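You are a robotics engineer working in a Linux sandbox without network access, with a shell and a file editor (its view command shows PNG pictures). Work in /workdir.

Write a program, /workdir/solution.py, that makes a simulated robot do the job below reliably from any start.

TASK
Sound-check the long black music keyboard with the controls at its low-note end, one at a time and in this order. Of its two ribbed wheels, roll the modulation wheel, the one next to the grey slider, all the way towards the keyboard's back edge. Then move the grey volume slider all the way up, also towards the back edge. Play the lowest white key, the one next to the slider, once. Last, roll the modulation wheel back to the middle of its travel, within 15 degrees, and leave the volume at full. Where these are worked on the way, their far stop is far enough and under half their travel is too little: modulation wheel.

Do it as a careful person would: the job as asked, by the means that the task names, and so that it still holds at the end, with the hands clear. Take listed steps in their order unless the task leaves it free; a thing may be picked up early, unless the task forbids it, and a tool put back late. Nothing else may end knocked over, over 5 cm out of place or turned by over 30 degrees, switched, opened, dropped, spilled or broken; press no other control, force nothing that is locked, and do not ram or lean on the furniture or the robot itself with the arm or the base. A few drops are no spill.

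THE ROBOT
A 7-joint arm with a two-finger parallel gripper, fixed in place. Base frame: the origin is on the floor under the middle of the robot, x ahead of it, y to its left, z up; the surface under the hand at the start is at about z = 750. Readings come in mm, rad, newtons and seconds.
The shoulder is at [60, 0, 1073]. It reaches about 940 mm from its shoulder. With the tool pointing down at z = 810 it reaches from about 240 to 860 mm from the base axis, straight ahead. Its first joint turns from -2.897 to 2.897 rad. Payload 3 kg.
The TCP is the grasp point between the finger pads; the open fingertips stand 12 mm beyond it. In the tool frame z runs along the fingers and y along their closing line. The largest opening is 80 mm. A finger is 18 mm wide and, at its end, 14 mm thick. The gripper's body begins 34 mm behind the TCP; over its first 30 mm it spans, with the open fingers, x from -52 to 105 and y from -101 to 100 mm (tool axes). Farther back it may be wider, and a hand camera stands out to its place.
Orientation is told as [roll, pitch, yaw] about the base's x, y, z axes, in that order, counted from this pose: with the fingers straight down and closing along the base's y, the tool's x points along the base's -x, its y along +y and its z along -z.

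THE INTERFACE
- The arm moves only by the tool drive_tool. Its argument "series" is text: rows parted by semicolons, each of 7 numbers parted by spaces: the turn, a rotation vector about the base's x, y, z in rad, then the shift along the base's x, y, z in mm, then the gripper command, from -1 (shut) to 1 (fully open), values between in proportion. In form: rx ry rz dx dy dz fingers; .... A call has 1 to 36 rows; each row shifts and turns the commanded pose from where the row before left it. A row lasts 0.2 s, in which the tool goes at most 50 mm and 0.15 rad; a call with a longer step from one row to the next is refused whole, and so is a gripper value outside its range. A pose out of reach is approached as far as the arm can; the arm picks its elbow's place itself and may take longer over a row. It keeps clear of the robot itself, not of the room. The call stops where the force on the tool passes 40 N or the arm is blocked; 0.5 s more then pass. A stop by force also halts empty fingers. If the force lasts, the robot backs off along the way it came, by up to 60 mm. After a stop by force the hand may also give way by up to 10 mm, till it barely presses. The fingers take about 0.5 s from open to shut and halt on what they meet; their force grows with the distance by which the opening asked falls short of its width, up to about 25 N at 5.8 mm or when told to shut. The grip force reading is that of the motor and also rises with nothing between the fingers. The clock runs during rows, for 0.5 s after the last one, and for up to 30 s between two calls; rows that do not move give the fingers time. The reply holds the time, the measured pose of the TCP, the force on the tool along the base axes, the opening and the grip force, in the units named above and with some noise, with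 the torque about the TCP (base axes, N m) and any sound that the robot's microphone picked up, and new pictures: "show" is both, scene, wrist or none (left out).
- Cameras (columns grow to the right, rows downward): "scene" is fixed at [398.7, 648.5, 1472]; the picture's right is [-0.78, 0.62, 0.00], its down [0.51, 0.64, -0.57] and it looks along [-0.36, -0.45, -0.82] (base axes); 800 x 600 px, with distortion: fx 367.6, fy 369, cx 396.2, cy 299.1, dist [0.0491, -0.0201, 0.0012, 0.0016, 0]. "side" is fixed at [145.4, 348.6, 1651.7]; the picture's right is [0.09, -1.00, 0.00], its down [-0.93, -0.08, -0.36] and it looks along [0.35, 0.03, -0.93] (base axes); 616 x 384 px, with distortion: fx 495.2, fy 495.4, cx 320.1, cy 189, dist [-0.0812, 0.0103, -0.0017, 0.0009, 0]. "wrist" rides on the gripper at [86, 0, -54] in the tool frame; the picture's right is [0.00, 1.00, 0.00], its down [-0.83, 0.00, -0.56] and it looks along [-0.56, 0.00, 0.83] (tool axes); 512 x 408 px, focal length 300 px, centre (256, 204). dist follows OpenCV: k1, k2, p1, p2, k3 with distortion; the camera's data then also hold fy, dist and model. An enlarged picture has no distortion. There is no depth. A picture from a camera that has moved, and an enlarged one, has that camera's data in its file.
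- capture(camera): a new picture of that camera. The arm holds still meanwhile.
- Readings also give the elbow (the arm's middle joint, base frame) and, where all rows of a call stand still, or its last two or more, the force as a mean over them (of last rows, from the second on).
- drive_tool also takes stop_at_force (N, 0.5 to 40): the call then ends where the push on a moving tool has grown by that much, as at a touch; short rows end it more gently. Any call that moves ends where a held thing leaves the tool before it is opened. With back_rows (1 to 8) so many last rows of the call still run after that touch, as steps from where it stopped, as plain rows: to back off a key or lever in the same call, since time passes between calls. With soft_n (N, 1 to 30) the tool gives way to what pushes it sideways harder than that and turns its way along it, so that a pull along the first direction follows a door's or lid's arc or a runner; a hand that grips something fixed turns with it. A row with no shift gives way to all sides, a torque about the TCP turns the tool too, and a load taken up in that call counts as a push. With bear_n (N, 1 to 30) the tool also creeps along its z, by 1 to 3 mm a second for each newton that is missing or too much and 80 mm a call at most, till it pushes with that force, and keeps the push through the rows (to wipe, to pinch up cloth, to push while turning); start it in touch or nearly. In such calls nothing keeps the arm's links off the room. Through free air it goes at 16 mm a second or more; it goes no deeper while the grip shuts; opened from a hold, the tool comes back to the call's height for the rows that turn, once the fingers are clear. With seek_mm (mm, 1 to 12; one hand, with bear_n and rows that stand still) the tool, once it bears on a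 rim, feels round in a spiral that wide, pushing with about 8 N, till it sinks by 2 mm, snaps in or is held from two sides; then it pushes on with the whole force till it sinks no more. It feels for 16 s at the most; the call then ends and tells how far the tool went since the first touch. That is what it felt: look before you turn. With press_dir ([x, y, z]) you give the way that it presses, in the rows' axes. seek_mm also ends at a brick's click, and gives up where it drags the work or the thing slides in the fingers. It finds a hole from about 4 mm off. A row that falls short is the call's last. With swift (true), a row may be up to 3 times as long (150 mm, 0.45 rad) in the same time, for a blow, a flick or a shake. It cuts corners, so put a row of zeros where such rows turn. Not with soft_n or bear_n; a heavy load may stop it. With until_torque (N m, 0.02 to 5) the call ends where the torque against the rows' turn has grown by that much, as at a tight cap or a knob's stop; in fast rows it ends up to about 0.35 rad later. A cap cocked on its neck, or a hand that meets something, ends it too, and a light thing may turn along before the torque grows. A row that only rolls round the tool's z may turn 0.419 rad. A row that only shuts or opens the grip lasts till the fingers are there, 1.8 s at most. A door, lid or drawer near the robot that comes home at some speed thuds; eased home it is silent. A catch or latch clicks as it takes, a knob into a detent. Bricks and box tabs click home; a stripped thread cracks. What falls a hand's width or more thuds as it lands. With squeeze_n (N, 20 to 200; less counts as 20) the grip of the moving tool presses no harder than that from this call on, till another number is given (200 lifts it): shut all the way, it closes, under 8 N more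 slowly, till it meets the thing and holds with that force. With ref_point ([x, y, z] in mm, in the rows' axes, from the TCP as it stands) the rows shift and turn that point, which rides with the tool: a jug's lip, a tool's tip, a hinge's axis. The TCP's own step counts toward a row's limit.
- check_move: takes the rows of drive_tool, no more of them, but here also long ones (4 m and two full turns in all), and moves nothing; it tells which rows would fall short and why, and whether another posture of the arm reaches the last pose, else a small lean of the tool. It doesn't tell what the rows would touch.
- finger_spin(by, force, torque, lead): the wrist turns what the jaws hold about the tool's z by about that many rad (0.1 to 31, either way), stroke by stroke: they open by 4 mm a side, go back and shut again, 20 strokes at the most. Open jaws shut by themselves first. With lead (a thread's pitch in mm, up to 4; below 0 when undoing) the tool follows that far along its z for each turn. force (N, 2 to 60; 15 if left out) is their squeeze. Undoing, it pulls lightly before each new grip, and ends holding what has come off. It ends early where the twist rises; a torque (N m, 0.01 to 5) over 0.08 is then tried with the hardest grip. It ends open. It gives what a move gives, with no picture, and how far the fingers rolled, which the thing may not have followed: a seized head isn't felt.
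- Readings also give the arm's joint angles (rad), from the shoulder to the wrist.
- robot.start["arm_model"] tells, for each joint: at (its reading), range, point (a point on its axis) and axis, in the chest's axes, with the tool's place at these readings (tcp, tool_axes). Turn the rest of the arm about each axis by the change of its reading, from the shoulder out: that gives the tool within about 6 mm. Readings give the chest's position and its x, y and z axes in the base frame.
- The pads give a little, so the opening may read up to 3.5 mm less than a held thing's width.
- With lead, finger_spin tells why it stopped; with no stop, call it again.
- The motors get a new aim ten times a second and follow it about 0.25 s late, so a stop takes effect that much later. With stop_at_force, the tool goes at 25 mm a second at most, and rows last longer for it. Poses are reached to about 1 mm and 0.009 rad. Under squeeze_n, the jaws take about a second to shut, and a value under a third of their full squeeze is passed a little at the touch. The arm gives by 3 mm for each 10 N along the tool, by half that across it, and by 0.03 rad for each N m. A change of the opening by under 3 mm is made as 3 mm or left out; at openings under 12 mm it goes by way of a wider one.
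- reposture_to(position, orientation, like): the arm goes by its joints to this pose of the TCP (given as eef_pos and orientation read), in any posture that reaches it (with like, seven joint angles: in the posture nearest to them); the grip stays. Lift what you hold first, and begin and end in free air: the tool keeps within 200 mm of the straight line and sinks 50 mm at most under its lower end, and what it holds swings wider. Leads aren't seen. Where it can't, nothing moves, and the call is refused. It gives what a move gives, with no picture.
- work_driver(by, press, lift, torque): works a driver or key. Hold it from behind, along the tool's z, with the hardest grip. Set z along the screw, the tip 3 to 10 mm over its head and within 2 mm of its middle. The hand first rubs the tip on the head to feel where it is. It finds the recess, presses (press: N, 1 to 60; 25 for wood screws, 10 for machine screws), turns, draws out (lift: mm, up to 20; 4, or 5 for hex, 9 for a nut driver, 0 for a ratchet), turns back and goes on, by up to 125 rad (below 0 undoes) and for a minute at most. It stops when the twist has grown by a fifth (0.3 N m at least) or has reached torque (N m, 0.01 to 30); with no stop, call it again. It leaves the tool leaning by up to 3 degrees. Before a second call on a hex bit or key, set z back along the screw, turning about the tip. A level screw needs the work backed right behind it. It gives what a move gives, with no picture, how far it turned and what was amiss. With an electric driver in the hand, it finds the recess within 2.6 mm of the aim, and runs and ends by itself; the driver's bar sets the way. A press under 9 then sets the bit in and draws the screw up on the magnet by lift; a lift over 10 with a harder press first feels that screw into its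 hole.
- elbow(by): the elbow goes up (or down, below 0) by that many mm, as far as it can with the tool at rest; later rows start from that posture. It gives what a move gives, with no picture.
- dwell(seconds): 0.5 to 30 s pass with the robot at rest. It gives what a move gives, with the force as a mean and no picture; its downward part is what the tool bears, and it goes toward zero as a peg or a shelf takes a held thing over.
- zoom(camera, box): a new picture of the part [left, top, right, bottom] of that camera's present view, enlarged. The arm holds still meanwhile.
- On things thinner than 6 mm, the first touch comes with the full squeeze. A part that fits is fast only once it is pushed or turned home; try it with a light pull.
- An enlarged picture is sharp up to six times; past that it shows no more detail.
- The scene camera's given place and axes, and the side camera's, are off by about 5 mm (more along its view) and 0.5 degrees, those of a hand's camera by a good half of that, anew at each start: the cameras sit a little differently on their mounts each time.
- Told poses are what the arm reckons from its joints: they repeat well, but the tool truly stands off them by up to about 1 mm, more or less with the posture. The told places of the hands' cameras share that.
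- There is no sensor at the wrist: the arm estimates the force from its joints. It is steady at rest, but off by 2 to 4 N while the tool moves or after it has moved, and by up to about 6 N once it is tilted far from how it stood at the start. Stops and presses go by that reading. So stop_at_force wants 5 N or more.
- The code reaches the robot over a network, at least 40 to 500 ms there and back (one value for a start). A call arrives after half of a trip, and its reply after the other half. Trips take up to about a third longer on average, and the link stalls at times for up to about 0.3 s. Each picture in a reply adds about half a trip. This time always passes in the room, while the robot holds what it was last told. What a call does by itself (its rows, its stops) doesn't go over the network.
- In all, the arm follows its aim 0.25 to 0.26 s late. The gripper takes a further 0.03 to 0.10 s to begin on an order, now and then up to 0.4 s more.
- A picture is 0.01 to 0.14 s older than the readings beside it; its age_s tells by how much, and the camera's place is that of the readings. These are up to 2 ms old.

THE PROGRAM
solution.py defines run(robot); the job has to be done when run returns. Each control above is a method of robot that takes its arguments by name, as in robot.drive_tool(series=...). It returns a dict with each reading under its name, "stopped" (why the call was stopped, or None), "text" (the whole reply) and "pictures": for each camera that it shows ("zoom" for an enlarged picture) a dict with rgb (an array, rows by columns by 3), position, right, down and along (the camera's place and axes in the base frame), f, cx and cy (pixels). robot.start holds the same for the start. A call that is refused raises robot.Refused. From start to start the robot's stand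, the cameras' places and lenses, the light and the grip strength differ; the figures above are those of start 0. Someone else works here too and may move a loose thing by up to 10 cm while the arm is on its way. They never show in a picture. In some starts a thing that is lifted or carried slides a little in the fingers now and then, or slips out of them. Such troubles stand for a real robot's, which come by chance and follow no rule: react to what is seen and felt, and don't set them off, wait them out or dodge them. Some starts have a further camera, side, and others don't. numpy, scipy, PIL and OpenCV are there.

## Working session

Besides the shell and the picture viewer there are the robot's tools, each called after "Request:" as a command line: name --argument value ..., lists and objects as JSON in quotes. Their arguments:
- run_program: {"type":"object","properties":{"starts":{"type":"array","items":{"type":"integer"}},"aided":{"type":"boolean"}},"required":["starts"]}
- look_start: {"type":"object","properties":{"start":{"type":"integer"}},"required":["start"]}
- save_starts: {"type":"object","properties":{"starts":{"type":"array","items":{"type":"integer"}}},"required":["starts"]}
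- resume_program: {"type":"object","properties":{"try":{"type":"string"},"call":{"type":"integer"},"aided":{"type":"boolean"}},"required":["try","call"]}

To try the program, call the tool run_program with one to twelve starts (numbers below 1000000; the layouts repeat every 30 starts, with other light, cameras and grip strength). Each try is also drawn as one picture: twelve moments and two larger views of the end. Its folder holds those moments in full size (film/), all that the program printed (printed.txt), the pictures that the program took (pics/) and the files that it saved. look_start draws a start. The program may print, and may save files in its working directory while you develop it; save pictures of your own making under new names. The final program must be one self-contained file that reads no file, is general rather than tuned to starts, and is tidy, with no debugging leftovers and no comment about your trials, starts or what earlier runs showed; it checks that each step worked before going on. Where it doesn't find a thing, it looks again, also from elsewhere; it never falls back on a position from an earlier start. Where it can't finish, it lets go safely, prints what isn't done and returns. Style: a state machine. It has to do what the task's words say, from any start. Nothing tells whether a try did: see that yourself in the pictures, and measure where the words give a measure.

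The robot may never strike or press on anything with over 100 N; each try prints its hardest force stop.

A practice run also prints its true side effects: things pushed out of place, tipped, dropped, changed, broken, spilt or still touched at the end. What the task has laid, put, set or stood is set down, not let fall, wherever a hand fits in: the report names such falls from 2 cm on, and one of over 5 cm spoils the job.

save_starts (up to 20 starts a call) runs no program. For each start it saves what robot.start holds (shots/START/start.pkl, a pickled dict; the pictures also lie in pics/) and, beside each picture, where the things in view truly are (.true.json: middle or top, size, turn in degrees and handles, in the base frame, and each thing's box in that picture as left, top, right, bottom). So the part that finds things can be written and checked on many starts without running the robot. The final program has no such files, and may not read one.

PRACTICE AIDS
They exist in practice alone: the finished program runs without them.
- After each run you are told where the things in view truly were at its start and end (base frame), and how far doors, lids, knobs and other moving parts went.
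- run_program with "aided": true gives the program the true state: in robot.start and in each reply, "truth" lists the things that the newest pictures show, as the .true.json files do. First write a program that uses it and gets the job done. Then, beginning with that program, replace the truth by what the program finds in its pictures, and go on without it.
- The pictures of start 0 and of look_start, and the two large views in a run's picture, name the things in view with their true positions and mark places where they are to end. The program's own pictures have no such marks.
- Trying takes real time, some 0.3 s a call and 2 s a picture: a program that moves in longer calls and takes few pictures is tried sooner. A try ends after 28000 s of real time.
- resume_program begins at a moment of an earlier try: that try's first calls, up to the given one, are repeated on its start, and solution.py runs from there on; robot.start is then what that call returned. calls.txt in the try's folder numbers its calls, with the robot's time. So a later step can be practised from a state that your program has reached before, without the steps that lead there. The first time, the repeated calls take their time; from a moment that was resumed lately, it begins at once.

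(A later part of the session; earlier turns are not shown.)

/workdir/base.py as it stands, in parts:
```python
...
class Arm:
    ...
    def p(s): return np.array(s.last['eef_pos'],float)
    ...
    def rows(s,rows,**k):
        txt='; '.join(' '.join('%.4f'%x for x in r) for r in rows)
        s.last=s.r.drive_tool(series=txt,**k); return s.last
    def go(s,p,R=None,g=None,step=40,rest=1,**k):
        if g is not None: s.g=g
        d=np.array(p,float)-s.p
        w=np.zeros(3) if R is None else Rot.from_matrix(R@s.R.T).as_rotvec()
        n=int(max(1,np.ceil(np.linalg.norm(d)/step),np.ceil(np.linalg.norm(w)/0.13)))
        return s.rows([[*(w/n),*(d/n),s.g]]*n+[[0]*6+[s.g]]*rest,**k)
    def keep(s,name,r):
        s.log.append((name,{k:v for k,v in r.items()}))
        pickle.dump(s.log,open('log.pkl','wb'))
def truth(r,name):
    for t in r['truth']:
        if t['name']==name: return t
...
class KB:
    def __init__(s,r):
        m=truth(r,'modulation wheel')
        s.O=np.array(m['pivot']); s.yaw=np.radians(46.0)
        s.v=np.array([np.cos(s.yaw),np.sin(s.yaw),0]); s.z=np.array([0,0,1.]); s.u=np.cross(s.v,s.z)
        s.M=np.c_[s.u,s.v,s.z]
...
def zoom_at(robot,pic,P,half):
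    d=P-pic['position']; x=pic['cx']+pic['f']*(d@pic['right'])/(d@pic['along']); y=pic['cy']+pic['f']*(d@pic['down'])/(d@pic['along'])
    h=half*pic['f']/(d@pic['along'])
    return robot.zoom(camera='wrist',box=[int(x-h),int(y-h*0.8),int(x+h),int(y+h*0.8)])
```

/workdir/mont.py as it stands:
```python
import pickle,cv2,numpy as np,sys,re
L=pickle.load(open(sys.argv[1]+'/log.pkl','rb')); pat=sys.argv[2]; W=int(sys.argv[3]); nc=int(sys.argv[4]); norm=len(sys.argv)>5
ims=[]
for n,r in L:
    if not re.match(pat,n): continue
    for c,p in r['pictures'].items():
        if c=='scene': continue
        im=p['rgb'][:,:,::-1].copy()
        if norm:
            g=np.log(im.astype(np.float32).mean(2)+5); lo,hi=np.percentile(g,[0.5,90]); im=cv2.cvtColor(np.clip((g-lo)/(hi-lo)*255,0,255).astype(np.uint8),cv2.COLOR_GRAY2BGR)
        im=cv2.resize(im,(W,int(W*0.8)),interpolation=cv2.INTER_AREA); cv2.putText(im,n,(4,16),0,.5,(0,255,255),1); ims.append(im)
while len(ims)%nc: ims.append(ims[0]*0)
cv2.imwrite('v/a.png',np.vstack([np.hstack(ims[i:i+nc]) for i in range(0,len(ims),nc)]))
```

View /workdir/v/b.png

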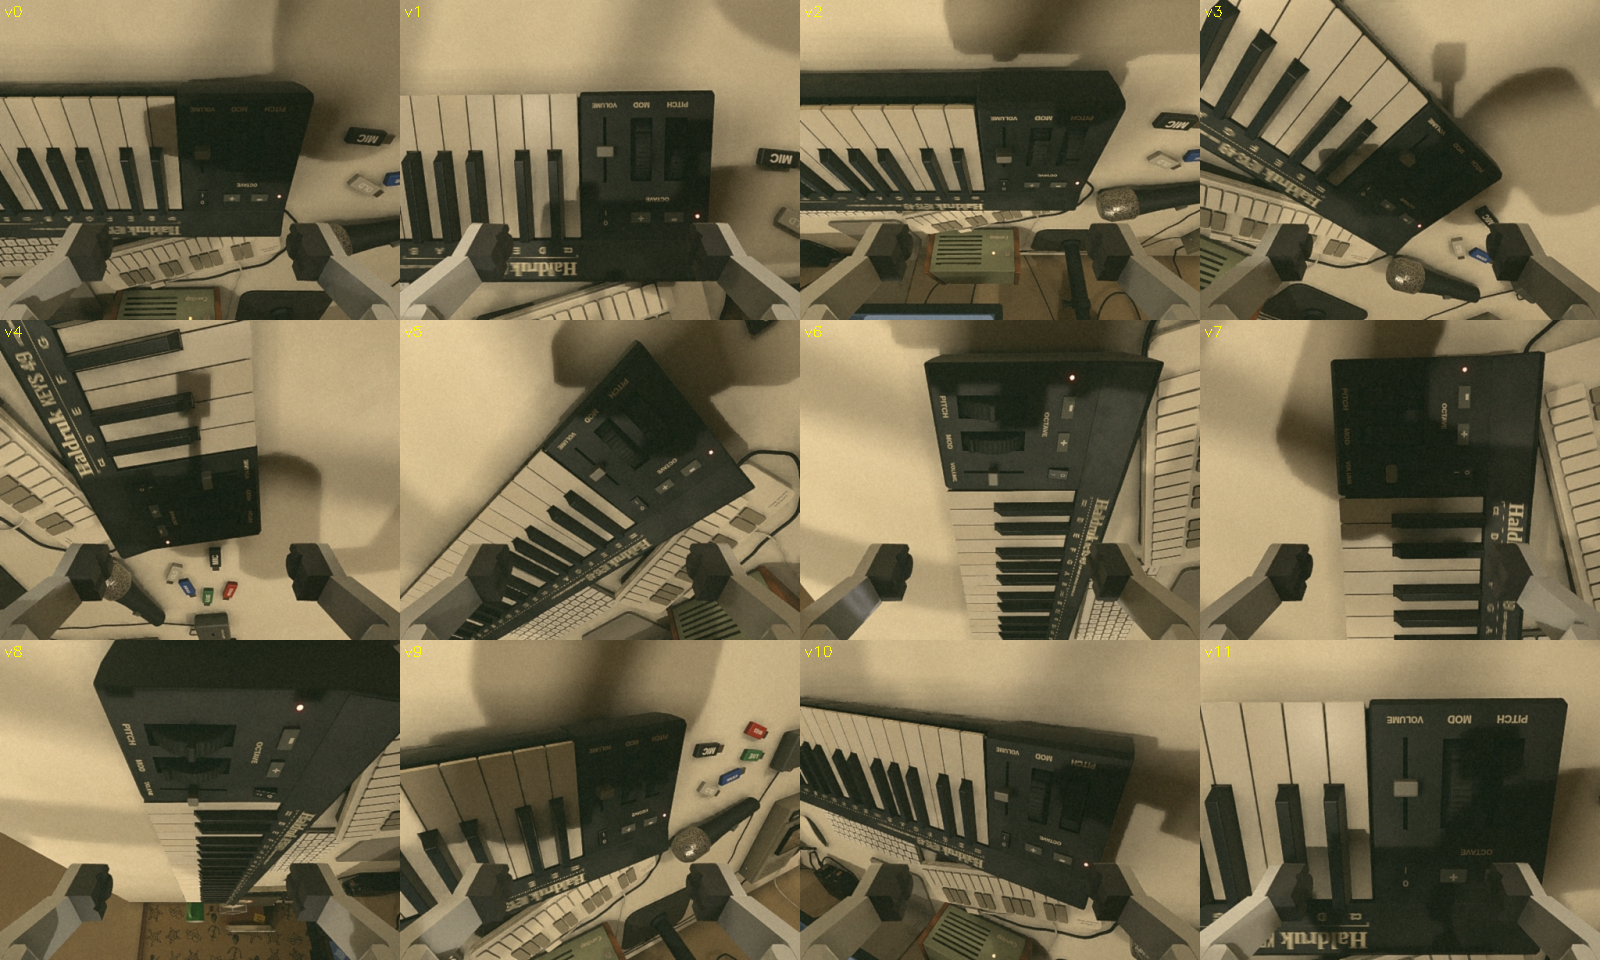

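View /workdir/v/a.png

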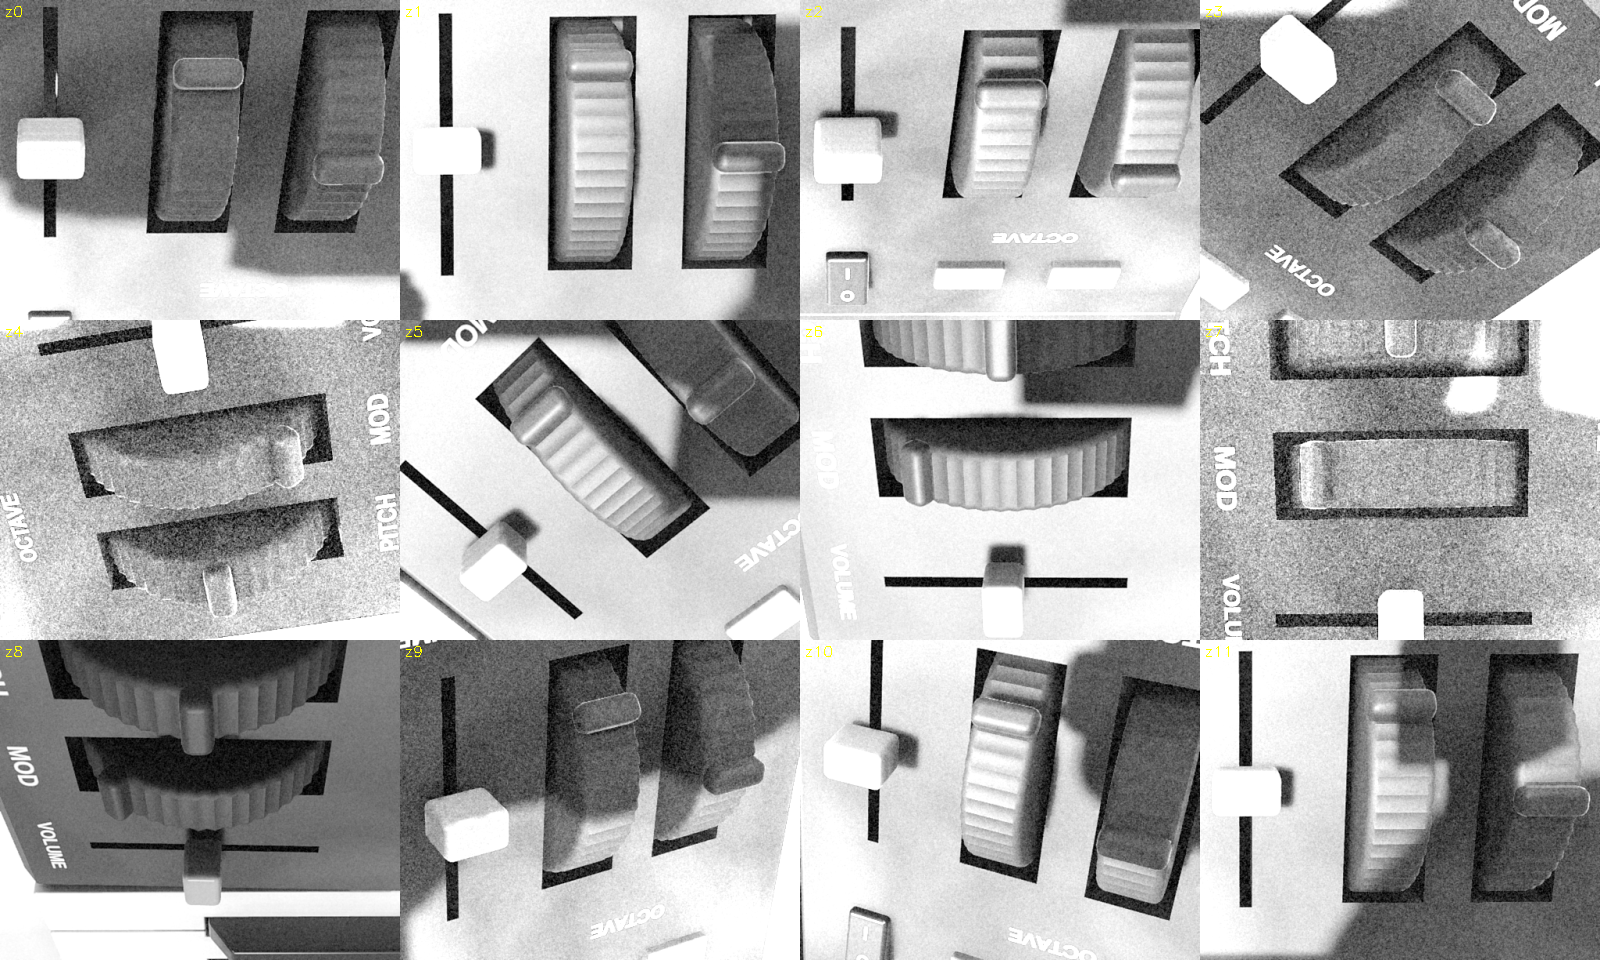

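```bash
cd /workdir; cat > geo.py <<'E'
import pickle,cv2,numpy as np,sys
from base import *
def load(d): return dict(pickle.load(open(d+'/log.pkl','rb')))
def pic(r): return r['pictures'].get('zoom') or r['pictures']['wrist']
def proj(p,P):
    d=P-p['position']; z=d@p['along']
    return np.stack([p['cx']+p['f']*(d@p['right'])/z,p['cy']+p['f']*(d@p['down'])/z],-1)
def rect(p,k,z,u0,u1,v0,v1,s,grid=10):
    U,V=np.meshgrid(np.arange(u0,u1,1/s),np.arange(v1,v0,-1/s))
    P=k.O+np.stack([U,V,U*0+z],-1)@k.M.T
    q=proj(p,P).astype(np.float32)
    im=cv2.remap(p['rgb'][:,:,::-1],q[...,0],q[...,1],cv2.INTER_CUBIC)
    im=(255*(im/255.)**0.6).astype(np.uint8)
    for u in range(int(np.ceil(u0/grid))*grid,u1,grid):
        x=int((u-u0)*s); cv2.line(im,(x,0),(x,8),(0,255,255)); cv2.putText(im,str(u),(x-8,20),0,.35,(0,0,255))
        for v in range(int(np.ceil(v0/grid))*grid,v1,grid): cv2.circle(im,(x,int((v1-v)*s)),1,(0,0,255),-1)
    for v in range(int(np.ceil(v0/grid))*grid,v1,grid):
        y=int((v1-v)*s); cv2.putText(im,str(v),(2,y+4),0,.35,(0,0,255))
    return im
E
python3 -c "
from geo import *
L=load('runs/003_start0'); k=KB(L['v1'])
cv2.imwrite('v/a.png',rect(pic(L['v1']),k,15.5,-70,200,-80,150,4.5))
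import json,glob
for s in (0,1,2,5,6,7,17,18,9,12):
    T={}
    for f in glob.glob(f'shots/{s}/pics/*.true.json'):
        for x in json.load(open(f))['things']: T[x['name']]=x
    k=KB({'truth':list(T.values())})
    if s in (5,6):
        for n,x in T.items():
            if 'handles' in x: print(n,np.round((np.array(x['handles'][0])-k.O)@k.M,1).tolist(),np.round((np.array(x['centre'])-k.O)@k.M,1).tolist())
"
```

```text
modulation wheel [0.4, -19.1, 22.0] [-0.7, -0.7, 0.0]
volume slider [31.8, -1.3, 24.0] [31.8, -1.3, 23.0]
first octave c key [67.4, -28.1, 15.0] [64.5, 8.1, 9.0]
second octave a key [354.5, -27.4, 15.0] [355.2, 9.4, 9.0]
second octave g key [330.5, -27.0, 15.0] [329.0, 9.1, 9.0]
second octave b key [377.9, -27.1, 15.0] [380.6, 7.5, 9.0]
second octave f key [306.5, -26.6, 15.0] [304.2, 7.4, 9.0]
third octave c key [402.6, -26.8, 15.0] [399.7, 9.3, 9.0]
second octave e key [282.4, -27.6, 15.0] [284.5, 9.2, 9.0]
third octave d key [426.0, -26.5, 15.0] [425.9, 11.0, 9.0]
second octave d key [258.4, -27.1, 15.0] [258.3, 10.3, 9.0]
third octave e key [450.0, -27.0, 15.0] [452.1, 9.8, 9.0]
second octave c key [235.0, -27.4, 15.0] [232.1, 8.7, 9.0]
third octave f key [474.8, -26.7, 15.0] [471.9, 8.0, 9.0]
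first octave b key [210.3, -27.7, 15.0] [213.0, 6.9, 9.0]
second octave g sharp key [341.9, 18.8, 25.0] [342.3, 41.4, 14.0]
modulation wheel [-0.3, -18.4, 22.0] [0.0, 0.0, 0.0]
volume slider [31.8, -1.3, 24.0] [31.8, -1.3, 23.0]
first octave c key [66.7, -27.3, 15.0] [65.2, 8.8, 9.0]
pitch wheel [-29.7, 0.5, 29.0] [-30.4, -0.2, 0.0]
octave down button [-30.1, 59.9, 20.0] [-30.1, 59.9, 17.0]
first octave d key [90.7, -27.8, 15.0] [90.7, 9.7, 9.0]
octave up button [-0.4, 60.8, 20.0] [-0.4, 60.8, 17.0]
midi keyboard power switch [32.0, 53.2, 20.0] [32.2, 60.3, 18.0]
first octave e key [114.8, -26.8, 15.0] [116.8, 8.6, 9.0]
first octave c sharp key [76.7, 18.5, 26.0] [76.4, 41.8, 14.0]
first octave f key [138.8, -27.2, 15.0] [135.9, 7.5, 9.0]
first octave d sharp key [105.7, 18.7, 26.0] [104.7, 41.3, 14.0]
first octave g key [162.9, -27.6, 15.0] [162.1, 9.2, 9.0]
first octave f sharp key [147.4, 18.6, 25.0] [147.1, 42.0, 14.0]
```

View /workdir/v/a.png

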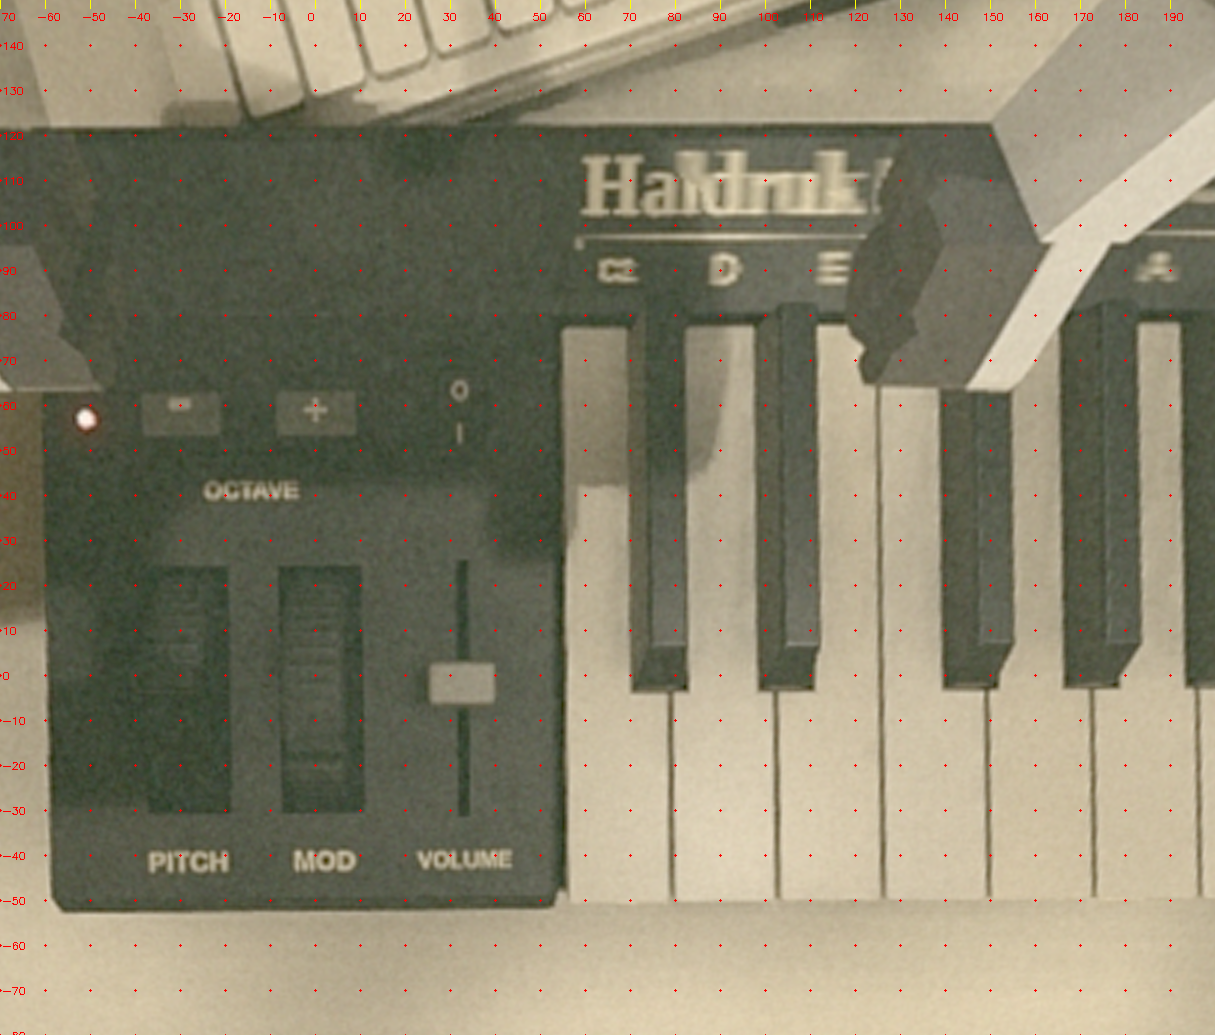

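```bash
cd /workdir; cat > calib.py <<'E'
from geo import *
from scipy.optimize import least_squares
from scipy.ndimage import map_coordinates, gaussian_filter1d
G=dict(u0=54.9,pitch=24.0,vb=-2.5,vr=81.5,zk=15.0,slope=0.0)
BL=[76.6,105.4,147.3,174.8,202.5]
def samples():
    S=[]
    for k in range(1,8):
        for v in ([-42,-33,-24,-15]+([10,30,50,70] if k in(3,7) else [])): S.append(('gap',k,v))
    for u in BL:
        for du in (-3,3): S.append(('blk',0,u+du))
    for u in (62,90.8,119,134,161,188.6,216): S.append(('rear',0,u))
    return S
def cam(p,c):
    A=np.c_[p['right'],p['down'],p['along']]
    return p['position']+A@c[3:],A@Rot.from_rotvec(c[:3]).as_matrix()
def frame(x):
    v=np.array([np.cos(x[3]),np.sin(x[3]),0]); return x[:3],np.c_[np.cross(v,[0,0,1]),v,[0,0,1]]
def pt(s,g):
    if s[0]=='gap': q=[g['u0']+g['pitch']*s[1],s[2]]; n=0
    elif s[0]=='blk': q=[s[2],g['vb']]; n=1
    else: q=[s[2],g['vr']]; n=1
    return np.array([*q,g['zk']+g['slope']*(q[1]+27)]),n
def measure(p,x,g,rng):
    C,A=cam(p,x[4:10]); O,M=frame(x); im=np.log(p['rgb'].mean(2)+8); out=[]
    cq=(C-O)@M
    for s in samples():
        q,n=pt(s,g); N=np.eye(3)[n]; T=np.eye(3)[1-n]
        los=cq-q
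        if s[0]!='gap' and (los[1]>0.15*los[2] or abs(los[0])>(0.35 if s[0]=='rear' else 0.9)*los[2]): continue
        if s[0]=='gap' and abs(los[0])>(0.9 if s[2]<0 else .4)*los[2]: continue
        ss=np.arange(-rng-2,rng+2.01,0.1); w=3 if s[0]=='gap' else 1.5
        Q=q+ss[:,None,None]*N+np.linspace(-w,w,9)[None,:,None]*T
        d=(O+Q@M.T-C)@A; X=p['cx']+p['f']*d[...,0]/d[...,2]; Y=p['cy']+p['f']*d[...,1]/d[...,2]
        if X.min()<2 or X.max()>509 or Y.min()<2 or Y.max()>285: continue
        pr=np.exp(map_coordinates(im,[Y-.5,X-.5],order=1)).mean(1)
        sm=gaussian_filter1d(pr,3)
        if s[0]=='gap': sc=(np.minimum(np.roll(sm,15),np.roll(sm,-15))-sm)/np.maximum(np.roll(sm,15),np.roll(sm,-15)); i=20+np.argmax(sc[20:-20]); i=i-5+np.argmin(sm[i-5:i+6]); ok=sc[i]>.1
        else: gr=-np.gradient(sm); i=20+np.argmax(gr[20:-20]); ok=sm[i-15]>1.4*sm[i+15]
        if ok: dd=d[i,4]; out.append((s,dd/dd[2]))
    return out
def resid(views,x,g):
    O,M=frame(x); r=[]
    for p,obs in views:
        C,A=cam(p,x[4:10]); c=(C-O)@M
        for s,d in obs:
            q,n=pt(s,g); e=(A@d)@M; h=c+e*(q[2]-c[2])/e[2]; r.append(h[n]-q[n])
    return np.array(r)
def fit(pics,x,free=(),g=G):
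    g=dict(g)
    for rng in (7,4,2,1.5):
        views=[(p,measure(p,x,g,rng)) for p in pics]
        def f(y):
            gg=dict(g); gg.update(zip(free,y[10:]))
            return np.r_[resid(views,y,gg)/0.3,y[4:7]/0.005,y[7:10]/3]
        y=least_squares(f,np.r_[x,[g[k] for k in free]],loss='soft_l1',x_scale='jac').x
        x=y[:10]; g.update(zip(free,y[10:]))
    return x,g,views
if __name__=='__main__':
    np.set_printoptions(precision=3,suppress=True,linewidth=150)
    L=load('runs/003_start0'); k=KB(L['v1']); pics=[pic(L[f'v{i}']) for i in range(12)]
    for free in [(),('vr',),('pitch','vr','slope')]:
        x,g,views=fit(pics,np.r_[k.O,k.yaw,np.zeros(6)],free)
        print(x,np.degrees(x[3]),g)
        print([ (len(v[1]),round(float(np.sqrt(np.mean(resid([v],x,g)**2))),2)) for v in views])
    pickle.dump((x,g),open('cal0.pkl','wb'))
E
python3 calib.py
```

```text
[460.831 467.028 789.697   0.81   -0.009  -0.002   0.001   0.346   0.539  -3.437] 46.3817406609554 {'u0': 54.9, 'pitch': 24.0, 'vb': -2.5, 'vr': 81.5, 'zk': 15.0, 'slope': 0.0}
[(35, 0.27), (34, 0.07), (23, 0.24), (36, 0.14), (24, 0.13), (12, 0.21), (6, 0.22), (6, 0.22), (0, nan), (30, 0.06), (12, 0.24), (19, 0.13)]
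[460.731 467.263 789.649   0.809  -0.007  -0.003   0.002   0.562   1.031  -2.95 ] 46.34074572313145 {'u0': 54.9, 'pitch': 24.0, 'vb': -2.5, 'vr': np.float64(80.90745481049387), 'zk': 15.0, 'slope': 0.0}
[(35, 0.23), (34, 0.09), (23, 0.21), (36, 0.08), (25, 0.08), (12, 0.17), (6, 0.29), (6, 0.08), (0, nan), (30, 0.06), (12, 0.18), (19, 0.07)]
[460.755 467.345 789.62    0.808  -0.006  -0.002   0.003   0.415   1.056  -2.212] 46.3026403934966 {'u0': 54.9, 'pitch': np.float64(23.903763106191878), 'vb': -2.5, 'vr': np.float64(80.55937530611774), 'zk': 15.0, 'slope': np.float64(0.0005947730184390532)}
[(35, 0.23), (34, 0.1), (23, 0.17), (36, 0.07), (25, 0.07), (12, 0.17), (6, 0.28), (6, 0.08), (0, nan), (30, 0.06), (12, 0.18), (19, 0.06)]
numpy/_core/fromnumeric.py:3860: RuntimeWarning: Mean of empty slice.
  return _methods._mean(a, axis=axis, dtype=dtype,
numpy/_core/_methods.py:144: RuntimeWarning: invalid value encountered in scalar divide
  ret = ret.dtype.type(ret / rcount)
```

```bash
cd /workdir; cat > ov.py <<'E'
from calib import *
x,g=pickle.load(open('cal0.pkl','rb')); L=load('runs/003_start0')
O,M=frame(x)
def P2(p,Q):
    C,A=cam(p,x[4:10]); d=(O+np.array(Q,float)@M.T-C)@A
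    return np.stack([p['cx']+p['f']*d[...,0]/d[...,2],p['cy']+p['f']*d[...,1]/d[...,2]],-1)
def tri(obs):
    f=lambda q:np.concatenate([P2(pic(L[n]),q)-np.array(xy) for n,xy in obs])
    r=least_squares(f,[0,0,20.]); return np.round(r.x,2),np.round(np.abs(r.fun).max(),1)
if __name__=='__main__':
    ims=[]
    for n in ('z1','z2','z6','z8','z10','z5'):
        p=pic(L[n]); gm=np.log(p['rgb'].astype(np.float32).mean(2)+5); lo,hi=np.percentile(gm,[0.5,92])
        im=cv2.cvtColor(np.clip((gm-lo)/(hi-lo)*230,0,255).astype(np.uint8),cv2.COLOR_GRAY2BGR)
        def line(Q,c): cv2.polylines(im,[np.round((P2(p,Q)-.5)*16).astype(np.int32)],False,c,1,cv2.LINE_AA,4)
        zp=lambda v:18+0.03*v
        uc,vc=float(sys.argv[1]),float(sys.argv[2]); Rw=float(sys.argv[3]); Rn=float(sys.argv[4])
        line([(uc+a,vc+b,zp(b)) for a,b in[(-9,-27.5),(9,-27.5),(9,27.5),(-9,27.5),(-9,-27.5)]],(0,255,255))
        t=np.radians(np.arange(-55,56,5))
        for du in(-6,6): line(np.c_[t*0+uc+du,vc+Rw*np.sin(t),Rw*np.cos(t)],(0,0,255))
        for u_,a in((uc,-40),(uc-30,0)):
            a=np.radians(a); e=np.array([0,np.sin(a),np.cos(a)]); tt=np.array([0,np.cos(a),-np.sin(a)])
            line([np.array([u_+s*7,vc,0])+e*Rn+tt*w*2.75 for s,w in[(-1,-1),(1,-1),(1,1),(-1,1),(-1,-1)]],(0,255,0))
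        line([(31.8+a*7,vc-1.3+b*4.5,27.5) for a,b in[(-1,-1),(1,-1),(1,1),(-1,1),(-1,-1)]],(255,0,0))
        ims.append(im)
    cv2.imwrite('v/a.png',np.vstack([np.hstack(ims[:3]),np.hstack(ims[3:])]))
E
python3 ov.py 0 -1 28 31
```

```text
(no output)
```

View /workdir/v/a.png

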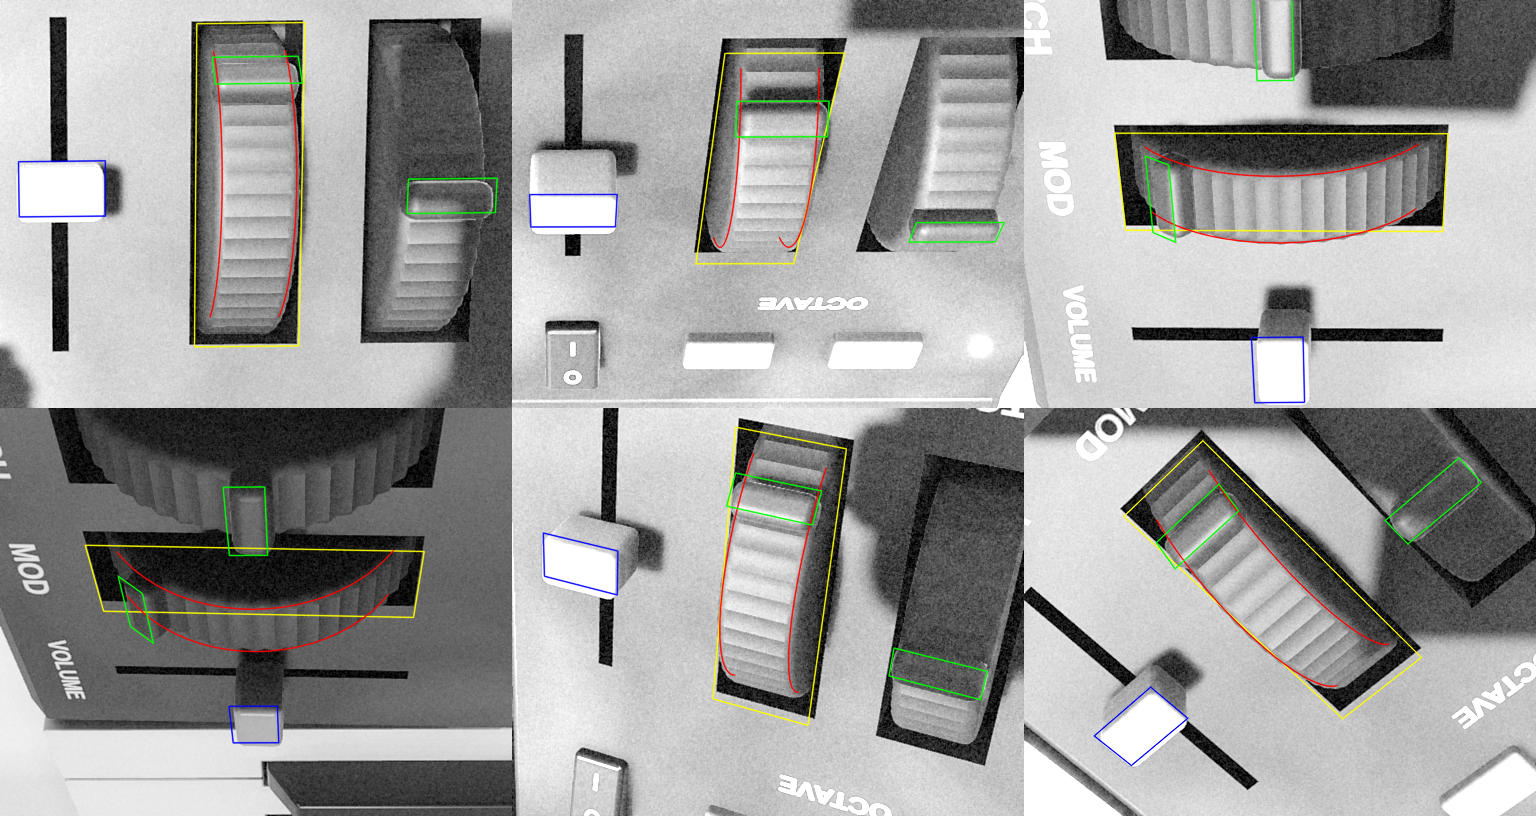

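```bash
cd /workdir; python3 -c "
from ov import *
print('front u+',tri([('z1',(192.5,22)),('z2',(212,39)),('z6',(100,227)),('z10',(227,10)),('z5',(97,99))]))
print('front u-',tri([('z1',(303,20)),('z2',(335,38)),('z6',(91,125)),('z10',(342,31)),('z5',(178,22))]))
print('back u+',tri([('z1',(190,344)),('z2',(183,252)),('z6',(419,226)),('z10',(201,282)),('z5',(315,302))]))
print('back u-',tri([('z1',(298,345)),('z2',(285,251)),('z6',(424,125)),('z10',(302,309)),('z5',(395,242))]))
print('track front',tri([('z1',(58,18)),('z2',(62,35)),('z6',(109,334)),('z5',(3,185))]))
print('track back',tri([('z1',(61,351)),('z2',(61,255)),('z6',(419,335)),('z10',(94,257)),('z5',(229,377))]))
print('cap top',tri([('z1',(62,191)),('z2',(62,217)),('z6',(259,375)),('z10',(68,160)),('z5',(115,323)),('z8',(258,321))]))
print('pitch nub',tri([('z1',(449,201)),('z2',(443,233)),('z10',(428,270)),('z5',(410,95)),('z8',(248,118))]))
"; sed -i 's/zp=lambda v:18/zp=lambda v:15.8/; s/,27.5) for a,b in\[(-1/,28.5) for a,b in[(-1/' ov.py; python3 ov.py -0.3 -0.7 27.7 31.3
```

```text
front u+ (array([  9.23, -29.07,  14.81]), np.float64(2.1))
front u- (array([ -9.42, -28.94,  14.43]), np.float64(1.4))
back u+ (array([ 9.38, 26.6 , 16.1 ]), np.float64(2.9))
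back u- (array([-9.4 , 26.72, 16.07]), np.float64(2.9))
track front (array([ 31.91, -29.8 ,  14.56]), np.float64(1.2))
track back (array([31.85, 27.78, 16.01]), np.float64(1.1))
cap top (array([31.88, -1.9 , 28.31]), np.float64(3.2))
pitch nub (array([-29.95,  -0.59,  31.11]), np.float64(3.8))
```

```bash
cd /workdir; sed -i 's/s.yaw=np.radians(46.0)/s.yaw=np.radians(46.2)/' base.py; cat >> base.py <<'E'
def now(r,n):
    t=truth(r,n); return None if t is None else t['now']
def path(a,poses,rest=1,**k):
    p,R=a.p,a.R; rows=[]
    for q,S in poses:
        rows.append([*Rot.from_matrix(S@R.T).as_rotvec(),*(q-p),a.g]); p,R=q,S
    return a.rows(rows+[[0]*6+[a.g]]*rest,**k)
E
cat base.py > solution.py; cat >> solution.py <<'E'
def run(robot):
    np.set_printoptions(precision=1,suppress=True)
    a=Arm(robot); k=KB(robot.start)
    def edge(u,v,z,lean,x=-9):
        R=k.R(0,lean); return k.P(u,v,z)-R@np.array([x,0,12.]),R
    def rep(n,r,x=-9):
        e=(a.p+a.R@np.array([x,0,12.])-k.O)@k.M
        print(n,'edge',e,'F',np.array(r['force'])@k.M,r['stopped'],'wheel',now(r,'modulation wheel'),'sl',now(r,'volume slider'),'key',now(r,'first octave c key'), [l for l in r['text'].split('\n') if 'ound' in l or 'heard' in l])
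    r=a.go(k.P(0,-30,120),k.R(),g=-1)
    for i in range(3):
        r=a.go(*edge(0,-28,40,0)); rep('hover',r)
    r=a.rows([[0]*6+[-1]]); rep('zero',r)
    r=a.rows([[0,0,0,0,0,-0.5,-1]]); rep('-0.5',r)
    r=a.rows([[0,0,0,0,0,-0.5,-1]]); rep('-0.5',r)
    r=a.go(*edge(0,-28,20,0),step=5,show='wrist'); rep('down',r); a.keep('down',r)
    def arc(t,re=28.7):
        return edge(0,re*np.sin(np.radians(t)),re*np.cos(np.radians(t)),np.clip(t,0,25))
    r=path(a,[edge(0,-25,20,0),edge(0,-22,20,0)],show='wrist'); rep('in',r)
    t0=-46
    for t1 in (-30,-15,0,15,25,31,35,38,41):
        r=path(a,[arc(t) for t in np.linspace(t0,t1,5)[1:]],show='wrist'); rep(f'arc{t1}',r); t0=t1
    a.keep('end',r)
    r=a.go(a.p-3*k.v+3*k.z)
    r=a.go(*edge(31.9,-20,55,0),show='wrist'); rep('up',r); a.keep('up',r)
    r=a.go(*edge(31.9,-15,21,0),step=8,show='wrist'); rep('sl down',r)
    for v in (0,12,16,18,20):
        r=a.go(*edge(31.9,v,21.5,0),step=3,show='wrist'); rep(f'sl {v}',r)
    r=a.go(a.p-4*k.v); r=a.go(a.p+40*k.z,show='wrist'); a.keep('sl',r)
    R=k.R(-90)
    for i in range(2): r=a.go(k.P(66.5,-28,15+12+15),R,show='wrist' if i else 'none'); rep('over key',r,0)
    a.keep('key0',r)
    for z in (16,13,11,9,7.5,6.5,5.5):
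        r=a.go(k.P(66.5,-28,z+12),R,step=3,rest=2,show='wrist'); rep(f'key {z}',r,0)
        if z==9: print(r['text'])
    a.keep('key1',r)
    r=a.go(a.p+40*k.z,step=10); rep('key up',r,0)
    r=a.go(*edge(0,28,45,0,9)); r=a.go(*edge(0,28,20.5,0,9),step=6,show='wrist'); rep('back down',r,9)
    r=path(a,[edge(0,25,20.5,0,9),edge(0,22,20.5,0,9)],show='wrist'); rep('in',r,9)
    t0=46
    for t1 in (30,15,5.5):
        r=path(a,[edge(0,28.7*np.sin(np.radians(t)),28.7*np.cos(np.radians(t)),0,9) for t in np.linspace(t0,t1,5)[1:]],show='wrist'); rep(f'arc{t1}',r,9); t0=t1
    r=a.go(a.p+3*k.v+2*k.z); r=a.go(a.p+100*k.z,show='wrist'); rep('end',r); a.keep('fin',r)
E
```

```text
(no output)
```

Request:
run_program --starts '[0]' --aided true

```text
start 0: the program ran to its end; ended at 73 s after 46 calls; force stops 0; side effects: none; picture: runs/004_start0/film.png
truly, at the start (base frame, mm): modulation wheel middle [460.0, 467.0, 790.0], turned to -0.0 degrees (shut 0.0, open 80.0); volume slider middle [482.0, 444.0, 813.0], slid to 22.0 (shut 0.0, open 44.0); first octave c key middle [513.0, 428.0, 799.0], turned to -0.0 degrees (shut 0.0, open 3.0); usb stick middle [275.0, 651.0, 754.0], turned 25.0 degrees
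truly, at the end (base frame, mm): modulation wheel middle [461.0, 469.0, 790.0], turned to 36.5 degrees (shut 0.0, open 80.0); volume slider middle [499.0, 462.0, 813.0], slid to 44.0 (shut 0.0, open 44.0); first octave c key middle [514.0, 430.0, 799.0], turned to -0.0 degrees (shut 0.0, open 3.0); octave up button middle [503.0, 512.0, 807.0], slid to -0.0 (shut 0.0, open 2.0); midi keyboard power switch middle [526.0, 490.0, 808.0], turned to 10.0 degrees (shut -10.0, open 10.0); octave down button middle [481.0, 533.0, 807.0], slid to -0.0 (shut 0.0, open 2.0); pitch wheel middle [440.0, 490.0, 790.0], turned to -0.0 degrees (shut -40.0, open 40.0); first octave c sharp key middle [545.0, 445.0, 804.0], turned to -0.0 degrees (shut 0.0, open 3.0); first octave d key middle [533.0, 413.0, 799.0], turned to -0.0 degrees (shut 0.0, open 3.0); first octave d sharp key middle [565.0, 425.0, 804.0], turned to -0.0 degrees (shut 0.0, open 3.0); first octave e key middle [551.0, 393.0, 799.0], turned to -0.0 degrees (shut 0.0, open 3.0); first octave f key middle [564.0, 379.0, 799.0], turned to -0.0 degrees (shut 0.0, open 3.0); first octave f sharp key middle [596.0, 396.0, 804.0], turned to -0.0 degrees (shut 0.0, open 3.0); first octave g key middle [584.0, 362.0, 799.0], turned to -0.0 degrees (shut 0.0, open 3.0); first octave g sharp key middle [615.0, 377.0, 804.0], turned to -0.0 degrees (shut 0.0, open 3.0); first octave a key middle [602.0, 344.0, 799.0], turned to -0.0 degrees (shut 0.0, open 3.0)
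truly, parts that move: modulation wheel turns from 0 (shut) to 80 (open) degrees: -0 at the start, -0 to 80 on the way, 36.5 at the end; volume slider slides from 0 (shut) to 44 (open) mm: 22 at the start, 22 to 44 on the way, 44 at the end; first octave c key turns from 0 (shut) to 3 (open) degrees: -0 at the start, -0 to 3.4 on the way, -0 at the end; pitch wheel turns from -40 (shut) to 40 (open) degrees: -0 at the start, -0 to -0 on the way, -0 at the end; octave up button slides from 0 (shut) to 2 (open) mm: -0 at the start, -0 to -0 on the way, -0 at the end; midi keyboard power switch turns from -10 (shut) to 10 (open) degrees: 10 at the start, 10 to 10 on the way, 10 at the end; octave down button slides from 0 (shut) to 2 (open) mm: -0 at the start, -0 to -0 on the way, -0 at the end; first octave c sharp key turns from 0 (shut) to 3 (open) degrees: -0 at the start, -0 to -0 on the way, -0 at the end
.3] F [ -0.7 -14.7  12.2] None wheel 80.0 sl 22.0 key -0.0 []
up edge [ 32.4 -19.3  53.9] F [ 0.1  0.2 -2.9] None wheel 80.0 sl 22.0 key -0.0 []
sl down edge [ 31.5 -14.8  20.4] F [-0.1 -0.3 -0.3] None wheel 80.0 sl 22.0 key -0.0 []
sl 0 edge [32.  -0.5 21.2] F [ 0.5 -1.8  0.8] None wheel 80.0 sl 27.3 key -0.0 []
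sl 12 edge [32.  11.8 22.2] F [-1.8 -0.1 -0.5] None wheel 80.0 sl 39.7 key -0.0 []
sl 16 edge [31.8 15.9 21.8] F [-2.6 -0.9 -1. ] None wheel 80.0 sl 43.8 key -0.0 []
sl 18 edge [31.9 16.3 21.4] F [-2.6 -7.9  2.2] None wheel 80.0 sl 44.0 key -0.0 []
sl 20 edge [31.6 18.  21.6] F [ -3.8 -15.3   3.7] None wheel 80.0 sl 44.0 key -0.0 []
over key edge [ 66.7 -27.3  30.7] F [-1.9 -1.4 -0.1] None wheel 80.0 sl 44.0 key -0.0 []
over key edge [ 66.6 -28.1  29.7] F [-1.7 -1.2  0.1] None wheel 80.0 sl 44.0 key -0.0 []
key 16 edge [ 66.9 -27.9  16.1] F [-2.6 -2.8 -0.7] None wheel 80.0 sl 44.0 key -0.0 []
key 13 edge [ 65.9 -28.1  13.4] F [-1.8 -2.6  0.3] None wheel 80.0 sl 44.0 key 0.6 []
key 11 edge [ 67.2 -28.1  11.2] F [-1.6 -3.2 -0.2] None wheel 80.0 sl 44.0 key 1.5 []
key 9 edge [ 66.2 -28.2   8.9] F [-1.2 -2.5  0.5] None wheel 80.0 sl 44.0 key 2.4 ['heard: click']
t: 52.9
eef_pos: [488.3, 400.8, 810.9]
orientation: [0.002, 0.005, -0.763]
force: [-2.6, -1.0, 0.5]
mean force: [-2.73, -0.93, 0.49]
ft_torque: [0.07, -0.13, -0.18]
grip_width: 0.0
finger_force: 19.9
joint angles: [0.785, 0.527, -0.033, 2.075, 0.04, 0.539, 1.485]
elbow: [225.1, 161.0, 1305.1]
joints allow a turn about the tool's z of: [1.222, -5.76]
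chest position: [-0.0, 0.0, 1072.9]
chest axes: [[1.0, 0.0, 0.0], [0.0, 1.0, 0.0], [0.0, 0.0, 1.0]]
heard: click
key 7.5 edge [ 66.9 -28.    7.4] F [-1.8 -3.   0.8] None wheel 80.0 sl 44.0 key 3.1 []
key 6.5 edge [ 66.6 -28.    6.6] F [-1.5 -3.2  1.5] None wheel 80.0 sl 44.0 key 3.4 []
key 5.5 edge [ 66.6 -27.9   6.2] F [-0.  -5.   3.7] None wheel 80.0 sl 44.0 key 3.4 []
key up edge [ 65.7 -27.9  44.9] F [-1.7 -1.8 -1.7] None wheel 80.0 sl 44.0 key -0.0 []
back down edge [-0.1 28.4 20.8] F [-0.1  0.2  0.2] None wheel 80.0 sl 44.0 key -0.0 []
in edge [-0.5 21.9 21.1] F [-0.8  2.4  0.3] None wheel 73.2 sl 44.0 key -0.0 []
arc30 edge [ 0.1 14.  24.5] F [-1.5  1.   0.1] None wheel 55.9 sl 44.0 key -0.0 []
arc15 edge [ 0.6  7.8 27.8] F [-1.6  0.2 -1.1] None wheel 45.3 sl 44.0 key -0.0 []
arc5.5 edge [-0.5  2.9 28.6] F [-1.6 -0.7 -1.2] None wheel 36.5 sl 44.0 key -0.0 []
end edge [ -0.6  23.5 130.2] F [ 0.2 -1.7  0.8] None wheel 36.5 sl 44.0 key -0.0 []
```

```bash
cd /workdir; head -20 runs/004_start0/printed.txt; python3 mont.py runs/004_start0 . 400 4
```

```text
hover edge [  0.  -28.2  40. ] F [-1.5 -2.9 -0.9] None wheel -0.0 sl 22.0 key -0.0 []
hover edge [ -0.6 -28.1  40. ] F [-1.6 -2.2 -0.6] None wheel -0.0 sl 22.0 key -0.0 []
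hover edge [ -0.1 -27.5  40.1] F [-2.  -1.9 -1.1] None wheel -0.0 sl 22.0 key -0.0 []
zero edge [ -0.1 -27.5  40.1] F [-2.  -1.9 -1.1] None wheel -0.0 sl 22.0 key -0.0 []
-0.5 edge [  0.  -27.6  39.1] F [-1.7 -2.  -0.8] None wheel -0.0 sl 22.0 key -0.0 []
-0.5 edge [  0.  -27.5  39.2] F [-1.7 -1.9 -0.8] None wheel -0.0 sl 22.0 key -0.0 []
down edge [  0.3 -27.5  20.1] F [-1.6 -0.5 -0.9] None wheel -0.0 sl 22.0 key -0.0 []
in edge [  0.1 -22.1  20. ] F [-1.1 -2.6  0.5] None wheel 2.2 sl 22.0 key -0.0 []
arc-30 edge [ -0.2 -14.2  24.7] F [-1.2 -1.5 -1.7] None wheel 19.8 sl 22.0 key -0.0 []
arc-15 edge [ 0.2 -8.  27. ] F [-0.2 -1.6 -1.7] None wheel 30.8 sl 22.0 key -0.0 []
arc0 edge [-0.4 -0.4 28.9] F [ 1.4 -1.4 -1.6] None wheel 45.1 sl 22.0 key -0.0 []
arc15 edge [-0.1  7.8 28.1] F [-0.1 -2.3 -0.1] None wheel 61.6 sl 22.0 key -0.0 []
arc25 edge [ 0.5 11.7 25.9] F [ 0.3 -1.   0.3] None wheel 70.0 sl 22.0 key -0.0 []
arc31 edge [-0.2 15.7 24.6] F [ 0.  -1.2  0.2] None wheel 77.6 sl 22.0 key -0.0 []
arc35 edge [ 0.2 15.5 23.7] F [-0.2 -1.  -0.1] None wheel 78.7 sl 22.0 key -0.0 []
arc38 edge [-0.8 16.6 24. ] F [ 0.4 -7.5  5.5] None wheel 80.0 sl 22.0 key -0.0 []
arc41 edge [ 0.3 16.8 24.3] F [ -0.7 -14.7  12.2] None wheel 80.0 sl 22.0 key -0.0 []
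up edge [ 32.4 -19.3  53.9] F [ 0.1  0.2 -2.9] None wheel 80.0 sl 22.0 key -0.0 []
sl down edge [ 31.5 -14.8  20.4] F [-0.1 -0.3 -0.3] None wheel 80.0 sl 22.0 key -0.0 []
sl 0 edge [32.  -0.5 21.2] F [ 0.5 -1.8  0.8] None wheel 80.0 sl 27.3 key -0.0 []
```

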